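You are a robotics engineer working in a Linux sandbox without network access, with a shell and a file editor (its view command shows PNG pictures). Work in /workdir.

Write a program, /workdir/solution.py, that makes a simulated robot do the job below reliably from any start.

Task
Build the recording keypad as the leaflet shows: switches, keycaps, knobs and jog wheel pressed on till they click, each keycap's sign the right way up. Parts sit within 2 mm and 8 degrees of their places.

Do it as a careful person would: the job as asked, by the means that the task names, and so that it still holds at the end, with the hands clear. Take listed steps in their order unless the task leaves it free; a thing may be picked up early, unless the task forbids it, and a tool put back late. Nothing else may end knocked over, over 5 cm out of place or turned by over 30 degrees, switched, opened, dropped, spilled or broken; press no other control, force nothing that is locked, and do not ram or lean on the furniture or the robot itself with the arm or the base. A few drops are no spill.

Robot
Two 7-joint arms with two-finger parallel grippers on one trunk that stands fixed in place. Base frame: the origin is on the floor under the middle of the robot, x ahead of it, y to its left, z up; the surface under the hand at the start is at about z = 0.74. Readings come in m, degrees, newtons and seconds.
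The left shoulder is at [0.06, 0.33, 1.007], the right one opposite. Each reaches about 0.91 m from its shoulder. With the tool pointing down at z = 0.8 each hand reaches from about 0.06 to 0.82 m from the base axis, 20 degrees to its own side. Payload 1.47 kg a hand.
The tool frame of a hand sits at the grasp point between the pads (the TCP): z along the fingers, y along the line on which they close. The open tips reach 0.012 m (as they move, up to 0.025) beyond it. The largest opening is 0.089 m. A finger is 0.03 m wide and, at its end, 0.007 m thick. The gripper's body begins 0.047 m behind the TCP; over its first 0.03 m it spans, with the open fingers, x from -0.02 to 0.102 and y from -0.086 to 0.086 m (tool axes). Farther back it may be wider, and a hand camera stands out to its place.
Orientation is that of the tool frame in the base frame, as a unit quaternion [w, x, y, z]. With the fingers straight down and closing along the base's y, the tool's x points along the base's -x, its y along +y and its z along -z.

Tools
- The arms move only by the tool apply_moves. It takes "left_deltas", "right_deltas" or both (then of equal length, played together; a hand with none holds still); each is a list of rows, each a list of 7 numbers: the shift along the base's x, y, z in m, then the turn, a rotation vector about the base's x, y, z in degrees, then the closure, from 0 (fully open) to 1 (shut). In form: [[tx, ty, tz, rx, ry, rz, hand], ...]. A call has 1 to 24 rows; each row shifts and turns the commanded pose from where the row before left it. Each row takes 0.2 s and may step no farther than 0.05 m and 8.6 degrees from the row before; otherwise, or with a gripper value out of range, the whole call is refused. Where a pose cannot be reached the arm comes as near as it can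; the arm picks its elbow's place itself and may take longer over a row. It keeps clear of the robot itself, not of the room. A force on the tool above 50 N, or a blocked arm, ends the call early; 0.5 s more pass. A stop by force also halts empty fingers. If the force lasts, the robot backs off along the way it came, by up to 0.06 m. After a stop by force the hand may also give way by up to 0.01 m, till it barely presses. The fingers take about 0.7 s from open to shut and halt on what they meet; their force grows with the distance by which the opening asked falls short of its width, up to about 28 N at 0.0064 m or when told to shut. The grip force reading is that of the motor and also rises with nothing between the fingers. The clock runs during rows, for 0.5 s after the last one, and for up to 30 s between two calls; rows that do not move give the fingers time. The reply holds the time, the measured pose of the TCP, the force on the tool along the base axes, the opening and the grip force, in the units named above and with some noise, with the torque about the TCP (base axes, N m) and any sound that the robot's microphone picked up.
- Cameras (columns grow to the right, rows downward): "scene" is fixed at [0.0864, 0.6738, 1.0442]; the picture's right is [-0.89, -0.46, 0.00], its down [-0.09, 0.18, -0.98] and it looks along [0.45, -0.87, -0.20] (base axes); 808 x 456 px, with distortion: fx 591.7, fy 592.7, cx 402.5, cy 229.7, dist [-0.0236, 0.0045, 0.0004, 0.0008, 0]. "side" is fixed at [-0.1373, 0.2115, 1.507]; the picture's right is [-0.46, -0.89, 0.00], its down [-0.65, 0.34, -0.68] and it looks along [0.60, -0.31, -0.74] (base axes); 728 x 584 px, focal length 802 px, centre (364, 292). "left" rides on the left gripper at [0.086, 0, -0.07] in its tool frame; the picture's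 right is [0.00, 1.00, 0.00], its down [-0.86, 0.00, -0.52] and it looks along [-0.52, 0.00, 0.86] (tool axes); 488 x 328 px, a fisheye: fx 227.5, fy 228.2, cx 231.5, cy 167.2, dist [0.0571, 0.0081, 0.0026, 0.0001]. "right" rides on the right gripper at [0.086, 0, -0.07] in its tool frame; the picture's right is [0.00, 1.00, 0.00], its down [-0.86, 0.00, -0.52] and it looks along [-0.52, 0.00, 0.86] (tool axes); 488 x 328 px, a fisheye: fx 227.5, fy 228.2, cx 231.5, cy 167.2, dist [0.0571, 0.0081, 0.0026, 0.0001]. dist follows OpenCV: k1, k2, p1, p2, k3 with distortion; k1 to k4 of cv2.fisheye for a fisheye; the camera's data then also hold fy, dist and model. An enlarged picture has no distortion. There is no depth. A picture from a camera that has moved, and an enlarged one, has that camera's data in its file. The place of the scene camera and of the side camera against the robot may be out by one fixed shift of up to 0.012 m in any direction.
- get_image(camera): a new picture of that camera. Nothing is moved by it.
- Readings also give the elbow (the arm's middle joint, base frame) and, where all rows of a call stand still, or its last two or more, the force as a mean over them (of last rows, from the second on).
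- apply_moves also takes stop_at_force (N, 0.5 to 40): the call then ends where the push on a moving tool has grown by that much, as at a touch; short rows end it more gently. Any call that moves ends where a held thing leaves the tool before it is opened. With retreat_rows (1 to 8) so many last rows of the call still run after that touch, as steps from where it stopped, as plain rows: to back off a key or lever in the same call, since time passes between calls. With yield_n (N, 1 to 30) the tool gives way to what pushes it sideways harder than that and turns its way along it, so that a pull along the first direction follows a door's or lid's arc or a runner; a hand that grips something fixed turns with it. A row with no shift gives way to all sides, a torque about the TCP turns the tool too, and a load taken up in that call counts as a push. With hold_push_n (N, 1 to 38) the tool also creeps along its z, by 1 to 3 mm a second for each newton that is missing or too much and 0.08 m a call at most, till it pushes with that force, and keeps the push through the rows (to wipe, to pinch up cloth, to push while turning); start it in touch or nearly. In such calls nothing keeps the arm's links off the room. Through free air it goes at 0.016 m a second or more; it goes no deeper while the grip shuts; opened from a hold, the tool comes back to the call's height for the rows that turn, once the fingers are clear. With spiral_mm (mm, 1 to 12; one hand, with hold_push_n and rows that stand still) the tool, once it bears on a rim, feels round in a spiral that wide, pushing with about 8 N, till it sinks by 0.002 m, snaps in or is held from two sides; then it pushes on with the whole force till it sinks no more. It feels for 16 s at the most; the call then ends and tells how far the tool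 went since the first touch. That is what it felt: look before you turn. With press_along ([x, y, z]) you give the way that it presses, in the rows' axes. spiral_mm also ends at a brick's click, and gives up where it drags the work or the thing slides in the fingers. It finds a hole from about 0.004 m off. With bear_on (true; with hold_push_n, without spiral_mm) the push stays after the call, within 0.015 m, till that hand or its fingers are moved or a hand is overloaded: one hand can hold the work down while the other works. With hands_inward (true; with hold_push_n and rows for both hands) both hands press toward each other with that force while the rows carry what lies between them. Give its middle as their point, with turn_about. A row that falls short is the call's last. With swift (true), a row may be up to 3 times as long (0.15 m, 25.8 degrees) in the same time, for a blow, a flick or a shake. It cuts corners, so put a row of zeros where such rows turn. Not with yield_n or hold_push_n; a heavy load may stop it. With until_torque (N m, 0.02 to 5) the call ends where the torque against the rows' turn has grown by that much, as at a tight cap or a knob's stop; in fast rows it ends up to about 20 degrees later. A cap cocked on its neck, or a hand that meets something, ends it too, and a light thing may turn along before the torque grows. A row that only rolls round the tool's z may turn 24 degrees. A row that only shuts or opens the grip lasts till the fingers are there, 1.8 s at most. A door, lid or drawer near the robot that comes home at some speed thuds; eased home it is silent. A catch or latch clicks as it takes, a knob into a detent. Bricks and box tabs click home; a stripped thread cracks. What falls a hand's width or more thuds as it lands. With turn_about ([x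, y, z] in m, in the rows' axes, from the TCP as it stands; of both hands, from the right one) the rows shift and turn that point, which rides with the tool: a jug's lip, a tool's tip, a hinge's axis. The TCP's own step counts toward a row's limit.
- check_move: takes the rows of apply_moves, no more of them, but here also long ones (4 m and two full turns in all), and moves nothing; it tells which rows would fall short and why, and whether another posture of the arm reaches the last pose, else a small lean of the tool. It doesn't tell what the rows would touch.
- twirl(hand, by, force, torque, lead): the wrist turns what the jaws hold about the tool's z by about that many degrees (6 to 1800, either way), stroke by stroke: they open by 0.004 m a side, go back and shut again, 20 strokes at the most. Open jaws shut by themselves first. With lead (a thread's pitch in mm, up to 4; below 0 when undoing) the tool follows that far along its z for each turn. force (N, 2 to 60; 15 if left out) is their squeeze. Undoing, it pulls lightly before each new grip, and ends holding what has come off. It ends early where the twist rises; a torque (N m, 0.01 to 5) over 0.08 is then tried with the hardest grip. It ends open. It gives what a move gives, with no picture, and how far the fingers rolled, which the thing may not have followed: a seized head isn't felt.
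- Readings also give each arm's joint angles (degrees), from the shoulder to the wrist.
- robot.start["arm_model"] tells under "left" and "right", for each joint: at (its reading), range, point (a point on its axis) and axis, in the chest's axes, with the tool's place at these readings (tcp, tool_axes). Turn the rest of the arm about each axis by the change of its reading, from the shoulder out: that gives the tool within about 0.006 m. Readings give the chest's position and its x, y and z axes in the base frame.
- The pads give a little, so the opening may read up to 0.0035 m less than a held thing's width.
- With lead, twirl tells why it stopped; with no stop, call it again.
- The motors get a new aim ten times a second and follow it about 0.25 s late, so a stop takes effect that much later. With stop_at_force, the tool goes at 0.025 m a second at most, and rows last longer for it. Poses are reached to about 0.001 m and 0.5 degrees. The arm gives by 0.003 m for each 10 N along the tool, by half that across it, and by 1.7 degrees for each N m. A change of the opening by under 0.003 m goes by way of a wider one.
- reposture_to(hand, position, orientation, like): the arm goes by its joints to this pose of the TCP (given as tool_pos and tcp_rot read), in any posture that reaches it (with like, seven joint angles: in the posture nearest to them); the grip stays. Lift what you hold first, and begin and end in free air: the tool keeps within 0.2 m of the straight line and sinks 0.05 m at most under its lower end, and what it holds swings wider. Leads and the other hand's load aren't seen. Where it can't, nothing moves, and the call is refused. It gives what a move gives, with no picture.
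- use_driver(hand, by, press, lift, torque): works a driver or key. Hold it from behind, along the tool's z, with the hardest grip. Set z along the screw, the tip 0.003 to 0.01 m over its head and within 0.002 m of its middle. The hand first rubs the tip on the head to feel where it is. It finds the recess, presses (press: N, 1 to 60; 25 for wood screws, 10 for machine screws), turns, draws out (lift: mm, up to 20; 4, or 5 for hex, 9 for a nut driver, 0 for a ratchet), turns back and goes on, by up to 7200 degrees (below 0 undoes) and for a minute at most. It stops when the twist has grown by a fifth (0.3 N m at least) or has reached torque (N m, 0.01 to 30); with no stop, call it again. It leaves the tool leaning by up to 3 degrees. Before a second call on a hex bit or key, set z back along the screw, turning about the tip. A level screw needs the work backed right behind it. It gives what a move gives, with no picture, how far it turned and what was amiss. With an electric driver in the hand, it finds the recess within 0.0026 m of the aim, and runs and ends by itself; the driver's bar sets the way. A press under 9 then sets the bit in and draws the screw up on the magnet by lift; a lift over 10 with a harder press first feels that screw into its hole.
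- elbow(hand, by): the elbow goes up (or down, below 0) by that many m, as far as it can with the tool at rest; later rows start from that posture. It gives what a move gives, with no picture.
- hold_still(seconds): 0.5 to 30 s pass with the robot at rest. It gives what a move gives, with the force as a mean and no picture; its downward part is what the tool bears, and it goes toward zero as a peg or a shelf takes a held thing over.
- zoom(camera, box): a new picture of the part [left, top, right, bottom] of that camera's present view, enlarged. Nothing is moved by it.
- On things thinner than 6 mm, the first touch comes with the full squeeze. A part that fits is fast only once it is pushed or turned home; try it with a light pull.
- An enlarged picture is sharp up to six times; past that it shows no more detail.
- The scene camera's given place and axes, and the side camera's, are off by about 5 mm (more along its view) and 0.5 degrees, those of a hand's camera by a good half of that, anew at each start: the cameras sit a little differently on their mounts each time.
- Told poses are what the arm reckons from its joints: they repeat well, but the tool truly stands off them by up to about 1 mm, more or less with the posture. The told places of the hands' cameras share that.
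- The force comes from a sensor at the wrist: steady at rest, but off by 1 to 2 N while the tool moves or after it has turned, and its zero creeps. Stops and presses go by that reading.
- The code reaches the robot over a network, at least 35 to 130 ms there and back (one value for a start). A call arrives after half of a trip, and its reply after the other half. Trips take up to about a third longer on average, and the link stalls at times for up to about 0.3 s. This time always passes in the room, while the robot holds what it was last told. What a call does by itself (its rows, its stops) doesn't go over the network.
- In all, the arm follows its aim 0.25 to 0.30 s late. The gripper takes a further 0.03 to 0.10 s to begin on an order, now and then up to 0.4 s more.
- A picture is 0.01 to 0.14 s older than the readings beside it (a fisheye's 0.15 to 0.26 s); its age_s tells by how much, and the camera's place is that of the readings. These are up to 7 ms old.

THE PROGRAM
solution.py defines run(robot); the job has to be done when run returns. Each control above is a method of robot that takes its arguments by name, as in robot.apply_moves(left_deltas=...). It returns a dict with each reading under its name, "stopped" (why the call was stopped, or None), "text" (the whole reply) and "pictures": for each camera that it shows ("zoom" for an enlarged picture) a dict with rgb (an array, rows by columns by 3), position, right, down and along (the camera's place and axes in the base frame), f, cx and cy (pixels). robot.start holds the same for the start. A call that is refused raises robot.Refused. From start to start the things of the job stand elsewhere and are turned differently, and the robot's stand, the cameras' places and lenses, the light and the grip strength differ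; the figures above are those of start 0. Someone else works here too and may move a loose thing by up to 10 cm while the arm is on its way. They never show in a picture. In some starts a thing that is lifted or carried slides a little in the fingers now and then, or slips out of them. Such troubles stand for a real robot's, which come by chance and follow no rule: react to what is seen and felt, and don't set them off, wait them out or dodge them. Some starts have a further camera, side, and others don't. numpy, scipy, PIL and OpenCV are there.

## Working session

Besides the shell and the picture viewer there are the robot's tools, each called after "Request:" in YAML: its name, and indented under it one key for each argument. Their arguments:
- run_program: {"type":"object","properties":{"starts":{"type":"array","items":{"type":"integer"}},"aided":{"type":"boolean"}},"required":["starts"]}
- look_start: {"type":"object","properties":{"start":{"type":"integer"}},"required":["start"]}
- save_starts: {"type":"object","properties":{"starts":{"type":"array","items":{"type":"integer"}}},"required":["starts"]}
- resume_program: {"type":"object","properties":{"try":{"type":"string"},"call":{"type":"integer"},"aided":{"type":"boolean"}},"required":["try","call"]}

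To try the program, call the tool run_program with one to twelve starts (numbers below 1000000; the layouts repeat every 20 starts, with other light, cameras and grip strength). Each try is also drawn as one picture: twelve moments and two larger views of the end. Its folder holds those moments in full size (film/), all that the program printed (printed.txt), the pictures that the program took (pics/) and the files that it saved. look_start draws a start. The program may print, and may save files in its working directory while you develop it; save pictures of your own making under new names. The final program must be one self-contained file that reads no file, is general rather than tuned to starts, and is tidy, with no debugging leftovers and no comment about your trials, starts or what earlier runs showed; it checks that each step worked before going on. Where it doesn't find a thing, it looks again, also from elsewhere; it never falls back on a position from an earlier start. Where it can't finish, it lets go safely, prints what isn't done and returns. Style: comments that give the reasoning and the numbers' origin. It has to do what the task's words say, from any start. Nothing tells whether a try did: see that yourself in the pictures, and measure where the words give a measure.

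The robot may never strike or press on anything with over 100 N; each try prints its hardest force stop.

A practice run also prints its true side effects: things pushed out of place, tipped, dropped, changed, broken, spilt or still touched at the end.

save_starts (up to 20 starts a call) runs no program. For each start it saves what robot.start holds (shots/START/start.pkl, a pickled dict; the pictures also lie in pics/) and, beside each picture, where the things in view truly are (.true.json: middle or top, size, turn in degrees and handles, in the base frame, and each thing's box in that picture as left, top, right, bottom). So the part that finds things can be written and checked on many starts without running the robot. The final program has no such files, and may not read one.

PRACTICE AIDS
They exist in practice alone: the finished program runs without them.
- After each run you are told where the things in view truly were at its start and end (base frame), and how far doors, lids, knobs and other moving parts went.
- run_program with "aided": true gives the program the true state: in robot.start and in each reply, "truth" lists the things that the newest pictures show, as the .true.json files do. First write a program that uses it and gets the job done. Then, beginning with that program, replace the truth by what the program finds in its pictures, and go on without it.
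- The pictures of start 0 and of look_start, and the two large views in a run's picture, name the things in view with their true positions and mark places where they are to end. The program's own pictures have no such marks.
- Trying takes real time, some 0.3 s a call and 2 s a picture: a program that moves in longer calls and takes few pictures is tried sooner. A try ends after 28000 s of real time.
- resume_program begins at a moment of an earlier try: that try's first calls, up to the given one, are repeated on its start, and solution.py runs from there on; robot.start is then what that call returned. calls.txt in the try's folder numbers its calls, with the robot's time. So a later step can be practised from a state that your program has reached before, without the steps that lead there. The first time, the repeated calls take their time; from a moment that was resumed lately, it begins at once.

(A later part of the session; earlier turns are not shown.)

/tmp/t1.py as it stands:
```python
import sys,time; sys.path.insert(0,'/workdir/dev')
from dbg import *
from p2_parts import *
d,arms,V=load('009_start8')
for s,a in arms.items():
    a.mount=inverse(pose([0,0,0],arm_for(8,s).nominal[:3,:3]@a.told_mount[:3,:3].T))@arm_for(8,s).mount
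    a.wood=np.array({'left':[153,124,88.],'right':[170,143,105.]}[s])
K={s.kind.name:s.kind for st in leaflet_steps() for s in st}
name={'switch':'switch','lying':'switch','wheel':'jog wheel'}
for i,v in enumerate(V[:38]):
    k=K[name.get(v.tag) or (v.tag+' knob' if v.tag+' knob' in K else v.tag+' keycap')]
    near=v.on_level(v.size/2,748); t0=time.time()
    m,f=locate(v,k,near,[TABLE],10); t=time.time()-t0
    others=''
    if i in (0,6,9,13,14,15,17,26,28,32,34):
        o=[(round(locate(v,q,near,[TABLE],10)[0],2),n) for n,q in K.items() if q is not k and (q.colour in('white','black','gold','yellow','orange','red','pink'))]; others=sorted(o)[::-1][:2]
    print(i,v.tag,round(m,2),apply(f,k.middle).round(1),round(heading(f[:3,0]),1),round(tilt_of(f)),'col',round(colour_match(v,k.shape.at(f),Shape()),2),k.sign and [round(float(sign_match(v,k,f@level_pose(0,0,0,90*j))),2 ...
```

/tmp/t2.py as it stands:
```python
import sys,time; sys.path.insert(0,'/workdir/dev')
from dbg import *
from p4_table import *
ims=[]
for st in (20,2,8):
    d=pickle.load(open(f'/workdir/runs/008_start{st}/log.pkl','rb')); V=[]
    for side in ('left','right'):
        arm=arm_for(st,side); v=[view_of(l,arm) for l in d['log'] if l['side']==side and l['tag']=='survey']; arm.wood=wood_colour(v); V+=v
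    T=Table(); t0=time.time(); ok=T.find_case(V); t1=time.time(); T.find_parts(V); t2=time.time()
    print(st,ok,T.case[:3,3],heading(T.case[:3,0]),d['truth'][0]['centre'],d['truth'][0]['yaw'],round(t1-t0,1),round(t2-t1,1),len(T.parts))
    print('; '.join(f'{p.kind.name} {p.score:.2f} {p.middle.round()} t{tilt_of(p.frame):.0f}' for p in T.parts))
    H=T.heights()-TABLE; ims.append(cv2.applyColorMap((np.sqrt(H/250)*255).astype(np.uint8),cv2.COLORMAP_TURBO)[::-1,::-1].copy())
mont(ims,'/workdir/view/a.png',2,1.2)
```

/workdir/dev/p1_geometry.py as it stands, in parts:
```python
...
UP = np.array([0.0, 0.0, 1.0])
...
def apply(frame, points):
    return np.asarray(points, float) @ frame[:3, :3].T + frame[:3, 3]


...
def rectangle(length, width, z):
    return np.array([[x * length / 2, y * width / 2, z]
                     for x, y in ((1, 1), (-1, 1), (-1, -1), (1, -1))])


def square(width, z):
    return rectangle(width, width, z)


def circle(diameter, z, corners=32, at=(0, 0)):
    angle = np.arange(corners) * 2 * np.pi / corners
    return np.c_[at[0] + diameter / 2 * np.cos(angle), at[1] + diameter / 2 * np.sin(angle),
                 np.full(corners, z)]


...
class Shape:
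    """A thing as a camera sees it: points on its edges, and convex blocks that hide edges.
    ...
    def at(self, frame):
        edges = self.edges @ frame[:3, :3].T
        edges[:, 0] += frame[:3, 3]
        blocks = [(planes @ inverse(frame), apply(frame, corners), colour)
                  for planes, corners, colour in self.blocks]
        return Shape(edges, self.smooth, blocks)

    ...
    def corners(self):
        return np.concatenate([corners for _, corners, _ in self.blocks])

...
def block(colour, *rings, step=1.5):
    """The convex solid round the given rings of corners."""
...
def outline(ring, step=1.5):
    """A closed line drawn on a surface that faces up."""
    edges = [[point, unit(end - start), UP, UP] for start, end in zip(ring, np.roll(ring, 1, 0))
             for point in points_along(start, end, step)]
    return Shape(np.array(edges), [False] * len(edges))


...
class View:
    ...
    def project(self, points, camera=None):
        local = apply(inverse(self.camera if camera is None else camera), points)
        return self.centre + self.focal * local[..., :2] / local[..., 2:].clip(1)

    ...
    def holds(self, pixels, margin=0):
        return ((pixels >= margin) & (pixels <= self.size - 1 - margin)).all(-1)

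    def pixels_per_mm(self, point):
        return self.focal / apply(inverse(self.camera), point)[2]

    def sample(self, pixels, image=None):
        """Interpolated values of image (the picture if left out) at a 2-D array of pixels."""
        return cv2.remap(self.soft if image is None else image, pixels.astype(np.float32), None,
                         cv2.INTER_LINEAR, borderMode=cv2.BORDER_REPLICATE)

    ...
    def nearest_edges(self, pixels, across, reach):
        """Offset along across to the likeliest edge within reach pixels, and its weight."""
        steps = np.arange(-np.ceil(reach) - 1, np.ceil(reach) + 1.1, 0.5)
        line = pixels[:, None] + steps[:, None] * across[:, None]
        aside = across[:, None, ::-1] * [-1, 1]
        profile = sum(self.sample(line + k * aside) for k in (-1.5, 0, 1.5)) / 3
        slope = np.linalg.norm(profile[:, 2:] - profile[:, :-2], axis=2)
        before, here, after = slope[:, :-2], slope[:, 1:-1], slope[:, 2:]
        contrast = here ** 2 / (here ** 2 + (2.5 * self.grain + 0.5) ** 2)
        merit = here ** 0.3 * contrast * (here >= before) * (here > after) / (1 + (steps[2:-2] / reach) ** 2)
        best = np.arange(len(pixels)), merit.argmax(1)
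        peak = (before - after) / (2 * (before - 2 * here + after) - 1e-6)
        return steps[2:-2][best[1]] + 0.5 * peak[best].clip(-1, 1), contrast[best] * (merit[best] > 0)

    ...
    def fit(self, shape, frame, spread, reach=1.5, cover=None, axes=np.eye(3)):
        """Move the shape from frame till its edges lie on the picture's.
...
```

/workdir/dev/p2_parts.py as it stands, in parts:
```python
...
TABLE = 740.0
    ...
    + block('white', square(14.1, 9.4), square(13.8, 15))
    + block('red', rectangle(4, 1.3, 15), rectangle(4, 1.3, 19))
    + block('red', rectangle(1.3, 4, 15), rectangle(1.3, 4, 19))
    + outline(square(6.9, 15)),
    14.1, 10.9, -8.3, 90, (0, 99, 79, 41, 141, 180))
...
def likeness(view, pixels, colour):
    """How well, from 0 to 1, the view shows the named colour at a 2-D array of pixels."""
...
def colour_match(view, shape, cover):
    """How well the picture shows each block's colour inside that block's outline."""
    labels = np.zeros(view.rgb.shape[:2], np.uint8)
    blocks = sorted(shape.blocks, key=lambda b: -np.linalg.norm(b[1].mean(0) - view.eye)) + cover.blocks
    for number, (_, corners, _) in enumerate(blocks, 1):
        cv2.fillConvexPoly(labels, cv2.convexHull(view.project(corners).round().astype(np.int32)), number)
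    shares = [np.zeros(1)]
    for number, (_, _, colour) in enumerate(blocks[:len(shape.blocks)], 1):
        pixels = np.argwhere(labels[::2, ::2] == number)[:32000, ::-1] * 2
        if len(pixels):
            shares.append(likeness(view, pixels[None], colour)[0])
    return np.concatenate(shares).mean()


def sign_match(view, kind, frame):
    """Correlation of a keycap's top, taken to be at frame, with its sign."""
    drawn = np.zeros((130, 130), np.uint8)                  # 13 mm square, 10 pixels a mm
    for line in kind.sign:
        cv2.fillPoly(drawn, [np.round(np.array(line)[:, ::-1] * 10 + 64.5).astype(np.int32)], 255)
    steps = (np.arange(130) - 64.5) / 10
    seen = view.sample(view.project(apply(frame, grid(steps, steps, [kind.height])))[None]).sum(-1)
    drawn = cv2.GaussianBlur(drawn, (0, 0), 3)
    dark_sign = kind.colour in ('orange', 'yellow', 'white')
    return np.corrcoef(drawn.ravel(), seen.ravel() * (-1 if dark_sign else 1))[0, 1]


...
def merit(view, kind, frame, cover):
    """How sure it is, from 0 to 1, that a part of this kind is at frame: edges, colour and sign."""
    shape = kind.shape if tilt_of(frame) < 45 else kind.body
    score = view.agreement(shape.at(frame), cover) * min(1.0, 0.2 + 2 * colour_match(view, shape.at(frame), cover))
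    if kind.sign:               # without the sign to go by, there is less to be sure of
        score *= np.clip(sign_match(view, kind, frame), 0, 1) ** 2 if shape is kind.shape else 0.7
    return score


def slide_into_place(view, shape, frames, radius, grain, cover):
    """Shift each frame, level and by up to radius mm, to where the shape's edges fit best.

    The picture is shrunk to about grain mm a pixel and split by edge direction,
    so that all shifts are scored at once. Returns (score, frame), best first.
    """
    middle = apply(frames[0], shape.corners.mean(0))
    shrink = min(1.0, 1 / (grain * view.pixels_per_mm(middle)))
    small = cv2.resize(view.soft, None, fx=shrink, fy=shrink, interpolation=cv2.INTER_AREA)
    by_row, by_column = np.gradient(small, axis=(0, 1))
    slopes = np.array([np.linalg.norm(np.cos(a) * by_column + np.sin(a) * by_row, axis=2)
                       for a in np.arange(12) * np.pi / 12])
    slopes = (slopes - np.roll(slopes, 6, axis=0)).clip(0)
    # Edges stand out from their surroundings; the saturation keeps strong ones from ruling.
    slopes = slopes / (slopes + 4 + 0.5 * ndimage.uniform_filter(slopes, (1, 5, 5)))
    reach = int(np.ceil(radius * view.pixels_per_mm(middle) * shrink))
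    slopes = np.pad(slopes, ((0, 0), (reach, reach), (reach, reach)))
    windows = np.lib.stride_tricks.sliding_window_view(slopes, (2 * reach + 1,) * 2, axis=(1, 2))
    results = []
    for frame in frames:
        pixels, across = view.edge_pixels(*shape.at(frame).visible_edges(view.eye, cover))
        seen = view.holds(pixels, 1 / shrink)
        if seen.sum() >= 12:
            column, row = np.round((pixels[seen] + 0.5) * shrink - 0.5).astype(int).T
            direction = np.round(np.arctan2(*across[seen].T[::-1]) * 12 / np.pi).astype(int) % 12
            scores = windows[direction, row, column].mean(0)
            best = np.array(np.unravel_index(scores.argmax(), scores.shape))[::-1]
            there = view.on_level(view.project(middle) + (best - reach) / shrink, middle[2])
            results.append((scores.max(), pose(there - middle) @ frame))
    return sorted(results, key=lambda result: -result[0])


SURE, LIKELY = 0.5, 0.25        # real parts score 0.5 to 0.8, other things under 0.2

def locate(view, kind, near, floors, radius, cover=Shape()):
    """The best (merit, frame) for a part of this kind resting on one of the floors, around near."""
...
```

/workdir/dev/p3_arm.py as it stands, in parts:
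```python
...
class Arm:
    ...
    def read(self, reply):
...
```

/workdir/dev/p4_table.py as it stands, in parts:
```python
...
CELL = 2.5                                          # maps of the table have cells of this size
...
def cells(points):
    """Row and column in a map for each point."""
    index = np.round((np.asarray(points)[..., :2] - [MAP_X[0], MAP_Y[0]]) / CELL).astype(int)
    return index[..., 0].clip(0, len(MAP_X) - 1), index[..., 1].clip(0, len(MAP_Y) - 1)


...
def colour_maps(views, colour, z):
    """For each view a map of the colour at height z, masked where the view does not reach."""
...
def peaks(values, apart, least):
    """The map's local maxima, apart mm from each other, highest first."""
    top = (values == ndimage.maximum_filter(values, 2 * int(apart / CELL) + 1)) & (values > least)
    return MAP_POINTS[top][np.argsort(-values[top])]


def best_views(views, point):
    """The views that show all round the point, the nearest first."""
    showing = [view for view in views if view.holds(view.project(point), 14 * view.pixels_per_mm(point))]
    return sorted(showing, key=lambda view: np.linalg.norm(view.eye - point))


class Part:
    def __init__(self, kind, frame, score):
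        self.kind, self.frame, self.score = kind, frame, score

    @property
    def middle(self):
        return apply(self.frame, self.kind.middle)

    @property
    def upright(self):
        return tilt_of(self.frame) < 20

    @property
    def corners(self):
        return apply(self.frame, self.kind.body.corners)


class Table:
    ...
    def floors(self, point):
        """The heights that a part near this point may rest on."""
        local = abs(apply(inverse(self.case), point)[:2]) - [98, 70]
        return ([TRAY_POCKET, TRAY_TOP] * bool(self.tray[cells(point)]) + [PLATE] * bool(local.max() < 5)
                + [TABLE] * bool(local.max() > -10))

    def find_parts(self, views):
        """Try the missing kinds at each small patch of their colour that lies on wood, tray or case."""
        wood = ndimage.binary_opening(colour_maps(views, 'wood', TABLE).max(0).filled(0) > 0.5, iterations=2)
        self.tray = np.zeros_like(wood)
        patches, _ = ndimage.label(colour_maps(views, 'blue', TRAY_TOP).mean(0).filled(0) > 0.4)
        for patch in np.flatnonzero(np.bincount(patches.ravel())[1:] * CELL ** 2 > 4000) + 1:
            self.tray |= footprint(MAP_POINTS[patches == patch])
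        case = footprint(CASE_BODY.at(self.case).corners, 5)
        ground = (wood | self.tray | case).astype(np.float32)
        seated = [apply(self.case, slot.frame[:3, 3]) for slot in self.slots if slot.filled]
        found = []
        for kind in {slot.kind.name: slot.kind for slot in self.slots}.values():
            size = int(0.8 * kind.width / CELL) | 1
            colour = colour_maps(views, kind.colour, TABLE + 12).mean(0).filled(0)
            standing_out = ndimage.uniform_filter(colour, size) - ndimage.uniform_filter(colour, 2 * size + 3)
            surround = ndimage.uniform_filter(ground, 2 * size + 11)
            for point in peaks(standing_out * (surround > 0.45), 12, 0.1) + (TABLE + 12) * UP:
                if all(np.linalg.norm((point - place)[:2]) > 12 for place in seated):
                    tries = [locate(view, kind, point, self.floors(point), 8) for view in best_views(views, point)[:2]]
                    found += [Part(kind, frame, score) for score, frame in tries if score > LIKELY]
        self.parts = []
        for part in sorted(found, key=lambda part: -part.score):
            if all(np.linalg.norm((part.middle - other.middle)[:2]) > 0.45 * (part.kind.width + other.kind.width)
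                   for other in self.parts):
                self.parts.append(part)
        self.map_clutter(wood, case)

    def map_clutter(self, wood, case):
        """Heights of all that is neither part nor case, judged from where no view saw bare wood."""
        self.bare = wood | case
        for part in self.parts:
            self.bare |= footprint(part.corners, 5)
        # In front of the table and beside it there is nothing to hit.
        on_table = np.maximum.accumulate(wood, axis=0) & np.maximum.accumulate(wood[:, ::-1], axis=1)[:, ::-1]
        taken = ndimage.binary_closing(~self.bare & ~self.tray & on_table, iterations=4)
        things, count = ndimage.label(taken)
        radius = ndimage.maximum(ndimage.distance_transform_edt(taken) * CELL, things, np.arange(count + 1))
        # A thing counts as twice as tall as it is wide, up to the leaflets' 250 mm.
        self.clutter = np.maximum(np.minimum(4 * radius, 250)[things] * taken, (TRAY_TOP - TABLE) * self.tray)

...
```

View /workdir/view/a.png

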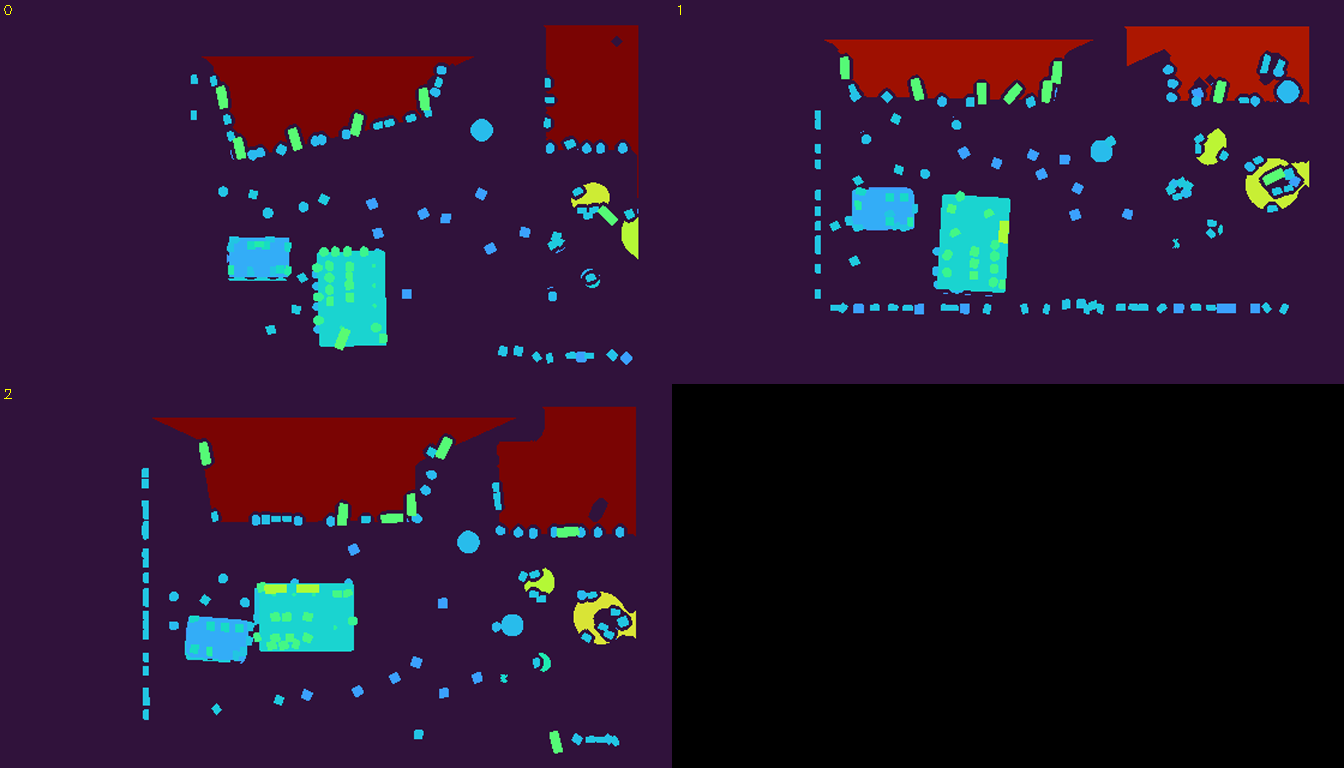

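```bash
cd /workdir; kill -- -$(cat /tmp/bash_jobs.1000/c579459ce17e/pid) 2>/dev/null; cut -c1-1300 /tmp/bash_jobs.1000/c579459ce17e/stdout | head -16 | cut -c1-1100
```

```text
0 switch 0.82 [498.3 272.1 749.5] 51.7 0 col 0.74 () 0.04 [(0.39, 'white keycap'), ((0.36), 'jog wheel')]
6 lying 0.76 [445.1 336.  747.7] -80.7 99 col 0.73 () 0.11 [((0.38), 'jog wheel'), (0.31, 'white keycap')]
9 teal 0.8 [492.9 187.8 748.6] 0.0 0 col 0.72 () 0.01 [((0.16), 'pink knob'), ((0.16), 'gold knob')]
13 pink 0.86 [505.9 336.5 748.6] 0.0 0 col 0.62 () 0.01 [((0.23), 'red keycap'), ((0.17), 'gold knob')]
14 gold 0.87 [542.7 234.9 748.6] 0.0 0 col 0.93 () 0.01 [(0.34, 'yellow keycap'), ((0.3), 'orange keycap')]
15 white 0.82 [299.3  59.4 745.5] 65.4 0 col 0.76 [0.96, -0.14, 0.79, -0.14] 0.05 [(0.44, 'switch'), (0.4, 'jog wheel')]
17 red 0.88 [307.5 -46.8 745.5] -144.8 0 col 0.81 [0.97, 0.17, 0.43, 0.16] 0.06 [((0.31), 'pink knob'), ((0.21), 'switch')]
26 black 0.9 [ 305.1 -226.7  745.5] 91.5 0 col 0.79 [0.98, 0.17, 0.6, 0.16] 0.05 [(0.43, 'switch'), ((0.24), 'white keycap')]
28 orange 0.88 [ 337.  -296.1  745.5] -162.8 0 col 0.87 [0.97, 0.25, 0.18, 0.26] 0.05 [((0.52), 'gold knob'), ((0.19), 'yellow keycap')]
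32 yellow 0.89 [602.8 -38.7 745.5] -62.5 0 col 0.86 [0.97, 0.29, 0.48, 0.28] 0.05 [(0.46, 'gold knob'), ((0.22), 'orange keycap')]
34 wheel 0.86 [ 619.6 -277.2  748. ] 0.0 0 col 0.76 () 0.02 [(0.3, 'switch'), (0.25, 'white keycap')]
20 True [326.4 -34.2 762. ] -178.60431296432102 [0.326, -0.034, 0.757] -179.0 1.3 289.4 105
green keycap 0.85 [ 545. -303.  746.] t0; purple keycap 0.85 [ 336. -148.  745.] t0; red keycap 0.84 [464. -89. 745.] t0; blue keycap 0.82 [ 503. -183.  745.] t0; orange keycap 0.76 [ 430. -323.  745.] t0; black keycap 0.74 [ 464. -395.  745.] t0; switch 0.70 [387. 114. 755.] t0; switch 0.66 [437. 174. 755.] t0; teal knob 0.65 [505. 140. 749.] t0; switch 0.65 [261. 134. 750.] t0; yellow keycap 0.65 [ 494. -230.  746.] t0; switch 0.64 [370.  69. 749.] t0; switch 0.64 [437. 144. 755.] t0; white keycap 0.64 [524. -77. 746.] t0; switch 0.64 [ 445. -466.  750.] t0; jog wheel 0.64 [746. 236. 762.] t90; switch 0.63 [544. 171. 749.] t0; gold knob 0.63 [518.  66. 749.] t0; jog wheel 0.63 [ 677. -305.  748.] t0; white keycap 0.62 [700. 225. 749.] t90; switch 0.61 [304.  82. 749.] t0; switch 0.61 [534.  24. 749.] t0; white keycap 0.61 [665. 217. 749.] t90; switch 0.58 [ 439. -452.  749.] t0; switch 0.57 [ 457. -460.  750.] t0; pink knob 0.55 [550. 233. 749.] t0; black keycap 0.51 [ 202. -446.  749.] t90; jog wheel 0.50 [640. 200. 762.] t90; jog wheel 0.49 [658.  84. 762.] t90; switch 0.49 [266.
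2 True [441.63  70.62 762.  ] -2.9734331793862694 [0.441, 0.071, 0.757] -3.0 1.0 251.8 140
green keycap 0.90 [ 616. -119.  746.] t0; purple keycap 0.89 [586. -70. 746.] t0; blue keycap 0.87 [626. -53. 745.] t0; red keycap 0.86 [ 501. -141.  745.] t0; white keycap 0.86 [608.  22. 745.] t0; orange keycap 0.84 [ 557. -147.  745.] t0; gold knob 0.83 [587. 172. 749.] t0; black keycap 0.82 [ 503. -250.  745.] t0; teal knob 0.78 [688. 105. 748.] t0; yellow keycap 0.75 [630.  90. 745.] t0; jog wheel 0.74 [ 633. -196.  748.] t0; pink knob 0.72 [658. 294. 749.] t0; switch 0.68 [ 568. -363.  750.] t0; switch 0.68 [537. 245. 755.] t0; switch 0.68 [ 561. -376.  750.] t0; switch 0.67 [538. 215. 754.] t0; switch 0.65 [487. 245. 755.] t0; switch 0.64 [701. 232. 749.] t0; switch 0.64 [ 553. -340.  749.] t0; switch 0.64 [477. 359. 749.] t0; switch 0.63 [595. 226. 750.] t0; switch 0.62 [404. 319. 749.] t0; switch 0.62 [572. 311. 749.] t0; switch 0.61 [ 565. -346.  748.] t99; black keycap 0.58 [ 539. -354.  749.] t90; gold knob 0.56 [ 586. -587.  749.] t90; jog wheel 0.54 [466.   8. 784.] t90; black keycap 0.52 [607. 396. 749.] t90; blue keycap 0.52 [487. 203. 762.] t90; jog wheel 0.51 [ 580.
8 True [462.99  60.16 762.  ] -89.89368187524302 [0.462, 0.06, 0.757] -90.0 1.0 296.1 122
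```

```bash
cd /workdir; python - <<'E'
s=open('dev/p1_geometry.py').read()
old=s[s.index("        profile = sum(self.sample(line + k"):s.index("        merit = here ** 0.3")]
new='''        left, middle, right = (self.sample(line + k * aside) for k in (-1.5, 0, 1.5))
        profile = (left + middle + right) / 3
        slope = np.linalg.norm(profile[:, 2:] - profile[:, :-2], axis=2)
        before, here, after = slope[:, :-2], slope[:, 1:-1], slope[:, 2:]
        # An edge counts as far as it stands out from the grain and runs the expected way.
        askew = np.linalg.norm(right - left, axis=2)[:, 2:-2]
        contrast = here ** 2 / (here ** 2 + (2.5 * self.grain + 0.5) ** 2 + 0.5 * askew ** 2)
'''
s=s.replace(old,new)
open('dev/p1_geometry.py','w').write(s)

s=open('dev/p2_parts.py').read()
old=s[s.index("    shares = [np.zeros(1)]"):s.index("def sign_match")]
new='''    logs, weights = [0.0], [1e-6]
    for colour in {colour for _, _, colour in shape.blocks}:
        numbers = [number for number, b in enumerate(blocks[:len(shape.blocks)], 1) if b[2] == colour]
        pixels = np.argwhere(np.isin(labels, numbers))[:, ::-1]
        if len(pixels):         # a geometric mean, so that each colour has to be there
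            logs.append(np.log(likeness(view, pixels[None, ::1 + len(pixels) // 2000], colour).mean() + 0.01))
            weights.append(np.sqrt(len(pixels)))
    return np.exp(np.average(logs, weights=weights))


'''
s=s.replace(old,new)
s=s.replace("""    + block('red', rectangle(4, 1.3, 15), rectangle(4, 1.3, 19))
    + block('red', rectangle(1.3, 4, 15), rectangle(1.3, 4, 19))
    + outline(square(6.9, 15)),""","""    + block('red', square(6.9, 14.9), square(6.9, 15.02))
    + block('red', rectangle(4, 1.3, 15), rectangle(4, 1.3, 19))
    + block('red', rectangle(1.3, 4, 15), rectangle(1.3, 4, 19)),""")
s=s.replace("min(1.0, 0.2 + 2 * colour_match(view, shape.at(frame), cover))","min(1.0, 2 * colour_match(view, shape.at(frame), cover))")
old=s[s.index("    middle = apply(frames[0], shape.corners.mean(0))"):s.index("    by_row, by_column")]
new='''    middle = apply(frames[0], shape.corners.mean(0))
    scale = view.pixels_per_mm(middle)
    shrink = min(1.0, 1 / (grain * scale))
    extent = (radius + 1.3 * np.linalg.norm(shape.corners - shape.corners.mean(0), axis=1).max()) * scale
    low = (view.project(middle) - extent).clip(0, view.size - 40).astype(int)
    high = (view.project(middle) + extent).clip(low + 40, view.size).astype(int)
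    small = cv2.resize(view.soft[low[1]:high[1], low[0]:high[0]], None, fx=shrink, fy=shrink,
                       interpolation=cv2.INTER_AREA)
'''
s=s.replace(old,new)
s=s.replace("reach = int(np.ceil(radius * view.pixels_per_mm(middle) * shrink))","reach = int(np.ceil(radius * scale * shrink))")
s=s.replace("""        seen = view.holds(pixels, 1 / shrink)
        if seen.sum() >= 12:
            column, row = np.round((pixels[seen] + 0.5) * shrink - 0.5).astype(int).T
""","""        pixels = np.round((pixels - low + 0.5) * shrink - 0.5).astype(int)
        seen = ((pixels >= 0) & (pixels < small.shape[1::-1])).all(1)
        if seen.sum() >= 12:
            column, row = pixels[seen].T
""")
open('dev/p2_parts.py','w').write(s)

s=open('dev/p4_table.py').read()
old=s[s.index("            standing_out ="):s.index("                if all(np.linalg.norm((point - place)")]
new='''            colour = ndimage.uniform_filter(colour, size)
            around = [np.roll(colour, np.round(step[:2] / CELL).astype(int), (0, 1))
                      for step in circle(2.3 * kind.width, 0, 8)]
            standing_out = colour - np.sort(around, axis=0)[-2]         # one neighbour is allowed
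            surround = ndimage.uniform_filter(ground, 2 * size + 11)
            for point in peaks(standing_out * (surround > 0.45), 12, 0.1) + (TABLE + 12) * UP:
'''
s=s.replace(old,new)
open('dev/p4_table.py','w').write(s)
E
timeout 100 python /tmp/t1.py | sed 's/np.float64//g' | awk '/\[\(/' | cut -c1-200; timeout 300 python /tmp/t2.py | cut -c1-1700
```

```text
0 switch 0.74 [498.3 272.1 749.5] 51.6 0 col 0.78 () 0.05 [(0.34, 'white keycap'), ((0.26), 'jog wheel')]
6 lying 0.64 [445.1 336.  747.7] -80.7 99 col 0.73 () 0.12 [((0.24), 'jog wheel'), ((0.23), 'white keycap')]
9 teal 0.69 [492.9 187.8 748.6] 0.0 0 col 0.73 () 0.01 [((0.06), 'jog wheel'), ((0.03), 'switch')]
13 pink 0.77 [505.9 336.5 748.6] 0.0 0 col 0.63 () 0.01 [((0.14), 'red keycap'), ((0.08), 'switch')]
14 gold 0.8 [542.7 234.9 748.6] 0.0 0 col 0.94 () 0.01 [(0.28, 'yellow keycap'), ((0.19), 'orange keycap')]
15 white 0.8 [299.3  59.4 745.5] 65.6 0 col 0.77 [0.96, -0.14, 0.79, -0.14] 0.05 [((0.31), 'jog wheel'), ((0.25), 'switch')]
17 red 0.86 [307.5 -46.8 745.5] -144.7 0 col 0.82 [0.97, 0.17, 0.43, 0.16] 0.05 [((0.18), 'pink knob'), ((0.13), 'switch')]
26 black 0.88 [ 305.1 -226.7  745.5] 91.5 0 col 0.81 [0.98, 0.17, 0.6, 0.16] 0.05 [(0.25, 'switch'), ((0.15), 'white keycap')]
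28 orange 0.85 [ 337.  -296.1  745.5] -162.8 0 col 0.88 [0.97, 0.25, 0.18, 0.26] 0.06 [((0.35), 'gold knob'), ((0.1), 'yellow keycap')]
32 yellow 0.86 [602.8 -38.7 745.5] -62.5 0 col 0.87 [0.97, 0.29, 0.48, 0.28] 0.05 [(0.37, 'gold knob'), ((0.12), 'orange keycap')]
34 wheel 0.73 [ 619.6 -277.2  748. ] 0.0 0 col 0.77 () 0.02 [(0.21, 'white keycap'), ((0.09), 'switch')]
20 True [326.41 -34.2  762.  ] -178.5976865477726 [0.326, -0.034, 0.757] -179.0 1.2 33.2 34
purple keycap 0.78 [ 336. -148.  745.] t0; red keycap 0.76 [464. -89. 745.] t0; green keycap 0.76 [ 545. -303.  746.] t0; blue keycap 0.73 [ 503. -183.  745.] t0; black keycap 0.72 [ 465. -395.  745.] t0; orange keycap 0.63 [ 430. -323.  745.] t0; teal knob 0.62 [505. 140. 749.] t0; jog wheel 0.61 [ 677. -305.  748.] t0; white keycap 0.57 [524. -77. 746.] t0; yellow keycap 0.57 [ 494. -230.  746.] t0; switch 0.57 [387. 114. 755.] t0; gold knob 0.57 [518.  66. 749.] t0; switch 0.54 [437. 174. 755.] t0; switch 0.54 [544. 171. 749.] t0; switch 0.53 [437. 144. 755.] t0; switch 0.52 [370.  69. 749.] t0; switch 0.52 [534.  23. 749.] t0; pink knob 0.51 [550. 233. 749.] t0; switch 0.50 [304.  82. 749.] t0; switch 0.49 [261. 134. 749.] t0; black keycap 0.47 [ 202. -446.  749.] t90; jog wheel 0.46 [ 447. -456.  748.] t180; jog wheel 0.45 [640. 200. 762.] t90; white keycap 0.35 [ 499. -534.  749.] t90; white keycap 0.35 [ 724. -192.  749.] t90; blue keycap 0.32 [440. 203. 749.] t90; jog wheel 0.32 [ 658. -456.  762.] t90; blue keycap 0.30 [385.  99. 762.] t90; white keycap 0.28 [ 802. -223.  749.] t90; white keycap 0.27 [ 691. -105.  749.] t90; white keycap 0.27 [ 707. -178.  749.] t90; white keycap 0.26 [ 698. -138.  749.] t90; red keycap 0.26 [ 383. -532.  749.] t90; jog wheel 0.26 [684. -27. 762.] t90
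2 True [441.64  70.61 762.  ] -2.981978491292574 [0.441, 0.071, 0.757] -3.0 0.9 33.1 32
red keycap 0.82 [ 501. -141.  745.] t0; green keycap 0.82 [ 616. -119.  746.] t0; purple keycap 0.80 [586. -70. 746.] t0; white keycap 0.78 [608.  22. 745.] t0; blue keycap 0.77 [625. -53. 745.] t0; black keycap 0.76 [ 503. -250.  745.] t0; gold knob 0.74 [586. 172. 749.] t0; orange keycap 0.74 [ 557. -147.  745.] t0; teal knob 0.71 [688. 105. 749.] t0; jog wheel 0.71 [ 633. -196.  748.] t0; pink knob 0.63 [658. 294. 749.] t0; yellow keycap 0.63 [630.  90. 745.] t0; switch 0.57 [538. 215. 754.] t0; switch 0.57 [537. 245. 755.] t0; switch 0.56 [487. 245. 755.] t0; jog wheel 0.52 [ 560. -369.  748.] t0; switch 0.51 [701. 232. 749.] t0; switch 0.51 [477. 359. 749.] t0; switch 0.50 [596. 227. 749.] t0; switch 0.50 [572. 311. 749.] t0; switch 0.48 [404. 319. 749.] t0; black keycap 0.47 [ 624. -452.  749.] t90; black keycap 0.47 [ 604. -572.  749.] t90; black keycap 0.46 [689. 396. 749.] t90; jog wheel 0.41 [ 580. -555.  762.] t90; white keycap 0.38 [757. -98. 749.] t90; black keycap 0.33 [ 550. -341.  749.] t90; jog wheel 0.33 [ 814. -106.  762.] t90; blue keycap 0.33 [486. 275. 754.] t90; jog wheel 0.31 [767. 304. 762.] t90; black keycap 0.30 [ 546. -589.  749.] t90; blue keycap 0.30 [539. 276. 749.] t90
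8 True [463.    60.15 762.  ] -89.89246391440895 [0.462, 0.06, 0.757] -90.0 1.0 36.3 30
red keycap 0.86 [309. -47. 745.] t0; yellow keycap 0.73 [604. -38. 745.] t0; green keycap 0.67 [ 492. -223.  746.] t0; teal knob 0.66 [493. 188. 749.] t0; blue keycap 0.65 [ 369. -168.  745.] t0; white keycap 0.65 [300.  59. 745.] t0; purple keycap 0.62 [ 337. -124.  745.] t0; switch 0.61 [442. 230. 755.] t0; black keycap 0.59 [ 305. -226.  745.] t0; switch 0.58 [397. 294. 755.] t0; switch 0.57 [444. 260. 755.] t0; orange keycap 0.57 [ 337. -295.  745.] t0; jog wheel 0.55 [ 619. -278.  748.] t0; switch 0.53 [440. 200. 754.] t0; switch 0.52 [446. 336. 748.] t99; switch 0.51 [291. 117. 749.] t0; jog wheel 0.50 [ 446. -369.  748.] t0; black keycap 0.50 [ 198. -447.  749.] t90; switch 0.49 [499. 272. 749.] t0; switch 0.49 [272. 247. 749.] t0; gold knob 0.48 [543. 234. 749.] t0; black keycap 0.47 [ 427. -570.  749.] t90; pink knob 0.46 [506. 337. 749.] t0; white keycap 0.44 [ 682. -161.  749.] t90; white keycap 0.37 [511.  -3. 771.] t90; jog wheel 0.32 [ 658. -355.  762.] t90; black keycap 0.30 [ 447. -334.  749.] t90; black keycap 0.29 [ 547. -390.  749.] t90; jog wheel 0.26 [670. 223. 762.] t90; switch 0.26 [ 809. -209.  750.] t180
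```

```bash
cd /workdir; python - <<'E'
s=open('dev/p4_table.py').read()
old=s[s.index("def best_views"):s.index("class Part:")]
new='''def best_views(views, point):
    """For each place of the camera, the nearest first, a view that shows all round the point."""
    chosen = []
    for view in sorted(views, key=lambda view: np.linalg.norm(view.project(point) - view.size / 2)):
        if (view.holds(view.project(point), 12 * view.pixels_per_mm(point))
                and all(np.linalg.norm(view.eye - other.eye) > 20 for other in chosen)):
            chosen.append(view)
    return sorted(chosen, key=lambda view: np.linalg.norm(view.eye - point))


'''
s=s.replace(old,new)
old=s[s.index("        ground = (wood"):s.index("    def map_clutter")]
new='''        ground = wood | self.tray | case
        seated = [apply(self.case, slot.frame[:3, 3]) for slot in self.slots if slot.filled]
        missing = [slot.kind for slot in self.slots if not slot.filled]
        found = []
        for kind in dict.fromkeys(missing):
            colour = colour_maps(views, kind.colour, TABLE + 12).mean(0).filled(0)
            colour = ndimage.uniform_filter(colour, int(0.8 * kind.width / CELL) | 1)
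            around = [np.roll(colour, np.round(step[:2] / CELL).astype(int), (0, 1))
                      for step in circle(2.3 * kind.width, 0, 8)]
            standing_out = colour - np.sort(around, axis=0)[-2]         # one neighbour is allowed
            for point in peaks(standing_out, 12, 0.1) + (TABLE + 12) * UP:
                if (ground[cells(circle(kind.width + 22, 0, 32, point))].mean() > 0.6
                        and all(np.linalg.norm((point - place)[:2]) > 12 for place in seated)):
                    found += self.try_kind(kind, point, best_views(views, point)[:2])
        self.parts = []
        for part in sorted(found, key=lambda part: -part.score):
            if all(np.linalg.norm((part.middle - other.middle)[:2]) > 0.45 * (part.kind.width + other.kind.width)
                   for other in self.parts):
                self.parts.append(part)
        self.map_clutter(wood, case)

    def try_kind(self, kind, point, views):
        """A list of the one part near point, or of none.

        Tall things and the leaflet's drawings can pass for a part from one
        place, but from a second they show up somewhere else.
        """
        for view in views:
            score, frame = locate(view, kind, point, self.floors(point), 8)
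            if score > LIKELY:
                for other in views:
                    if other is not view:
                        shifted = other.fit(kind.shape, frame, np.array([1.5, 1.5, 0, 0, 0, 0]), 2.0)
                        score = 0.6 * score + 0.4 * merit(other, kind, shifted, Shape())
                return [Part(kind, frame, score)] if score > LIKELY else []
        return []

'''
s=s.replace(old,new)
open('dev/p4_table.py','w').write(s)
s=open('dev/p2_parts.py').read()
s=s.replace("SURE, LIKELY = 0.5, 0.25        # real parts score 0.5 to 0.8, other things under 0.2","SURE, LIKELY = 0.45, 0.28       # real parts score 0.45 to 0.9, other things under 0.4")
open('dev/p2_parts.py','w').write(s)
E
timeout 300 python -m cProfile -s cumtime /tmp/t2.py > /tmp/o.txt; head -6 /tmp/o.txt | sed -E 's/ \[[^]]*\] t0//g' | cut -c1-1200; sed -n 12,34p /tmp/o.txt | cut -c1-130
```

```text
20 True [325.64 -32.64 762.  ] -178.7375143900597 [0.326, -0.034, 0.757] -179.0 1.0 25.4 22
red keycap 0.76; green keycap 0.76; purple keycap 0.76; blue keycap 0.70; black keycap 0.69; orange keycap 0.66; jog wheel 0.61; teal knob 0.60; white keycap 0.57; switch 0.57; gold knob 0.57; yellow keycap 0.57; switch 0.54; switch 0.53; switch 0.52; switch 0.52; switch 0.51; pink knob 0.51; switch 0.50; switch 0.49; jog wheel 0.46 [ 447. -456.  748.] t180; blue keycap 0.30 [385.  99. 762.] t90
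2 True [441.64  70.61 762.  ] -2.981978491292574 [0.441, 0.071, 0.757] -3.0 0.9 28.2 26
green keycap 0.82; purple keycap 0.80; red keycap 0.79; black keycap 0.76; blue keycap 0.75; white keycap 0.72; gold knob 0.72; teal knob 0.71; orange keycap 0.70; pink knob 0.63; yellow keycap 0.63; jog wheel 0.62; switch 0.57; switch 0.56; switch 0.54; switch 0.51; switch 0.50; switch 0.49; switch 0.48; switch 0.48; black keycap 0.47 [ 624. -452.  749.] t90; black keycap 0.35 [ 541. -362.  749.] t90; blue keycap 0.33 [486. 275. 754.] t90; switch 0.31 [ 557. -356.  749.] t141; blue keycap 0.30 [539. 276. 749.] t90; black keycap 0.29 [ 550. -341.  749.] t90
8 True [463.    60.15 762.  ] -89.89246391440895 [0.462, 0.06, 0.757] -90.0 1.0 32.4 22
red keycap 0.74; purple keycap 0.73; teal knob 0.67; white keycap 0.65; green keycap 0.62; yellow keycap 0.62; blue keycap 0.61; switch 0.58; switch 0.57; orange keycap 0.57; jog wheel 0.55; black keycap 0.54; switch 0.54; pink knob 0.53; switch 0.51; switch 0.51; switch 0.51 [445. 336. 748.] t99; switch 0.49; switch 0.49; gold knob 0.48; white keycap 0.38 [509.  -6. 771.] t90; jog wheel 0.33
    532/1    0.004    0.000   90.017   90.017 {built-in method builtins.exec}
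        1    0.003    0.003   90.017   90.017 t2.py:1(<module>)
        3    0.031    0.010   85.955   28.652 p4_table.py:120(find_parts)
      424    0.006    0.000   83.554    0.197 p4_table.py:149(try_kind)
      510    0.117    0.000   83.049    0.163 p2_parts.py:227(locate)
     5581    2.021    0.000   33.686    0.006 p1_geometry.py:238(fit)
     1915    5.012    0.003   32.389    0.017 p2_parts.py:186(slide_into_place)
    96771    2.171    0.000   16.114    0.000 p1_geometry.py:120(visible_edges)
     5533    0.051    0.000   16.097    0.003 p2_parts.py:177(merit)
   379508    0.798    0.000   15.367    0.000 p1_geometry.py:253(misses)
    27881    0.628    0.000   14.165    0.001 p1_geometry.py:221(match)
   678202    4.223    0.000   12.746    0.000 p1_geometry.py:177(project)
   193542    5.839    0.000   12.655    0.000 p1_geometry.py:108(hides)
  1779887   11.866    0.000   11.866    0.000 {method 'reduce' of 'numpy.ufunc' objects}
    27881    2.648    0.000    6.444    0.000 p1_geometry.py:204(nearest_edges)
   429737    2.082    0.000    6.135    0.000 p1_geometry.py:244(moved)
     5533    0.194    0.000    6.118    0.001 p2_parts.py:145(colour_match)
     1451    0.045    0.000    6.037    0.004 p2_parts.py:161(sign_match)
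   102406    3.966    0.000    5.970    0.000 p1_geometry.py:97(at)
   417875    1.507    0.000    5.827    0.000 _linalg.py:2623(norm)
  1390113    5.233    0.000    5.442    0.000 p1_geometry.py:51(apply)
    96771    0.807    0.000    5.310    0.000 p1_geometry.py:198(edge_pixels)
   936015    2.636    0.000    5.177    0.000 p1_geometry.py:47(inverse)
```

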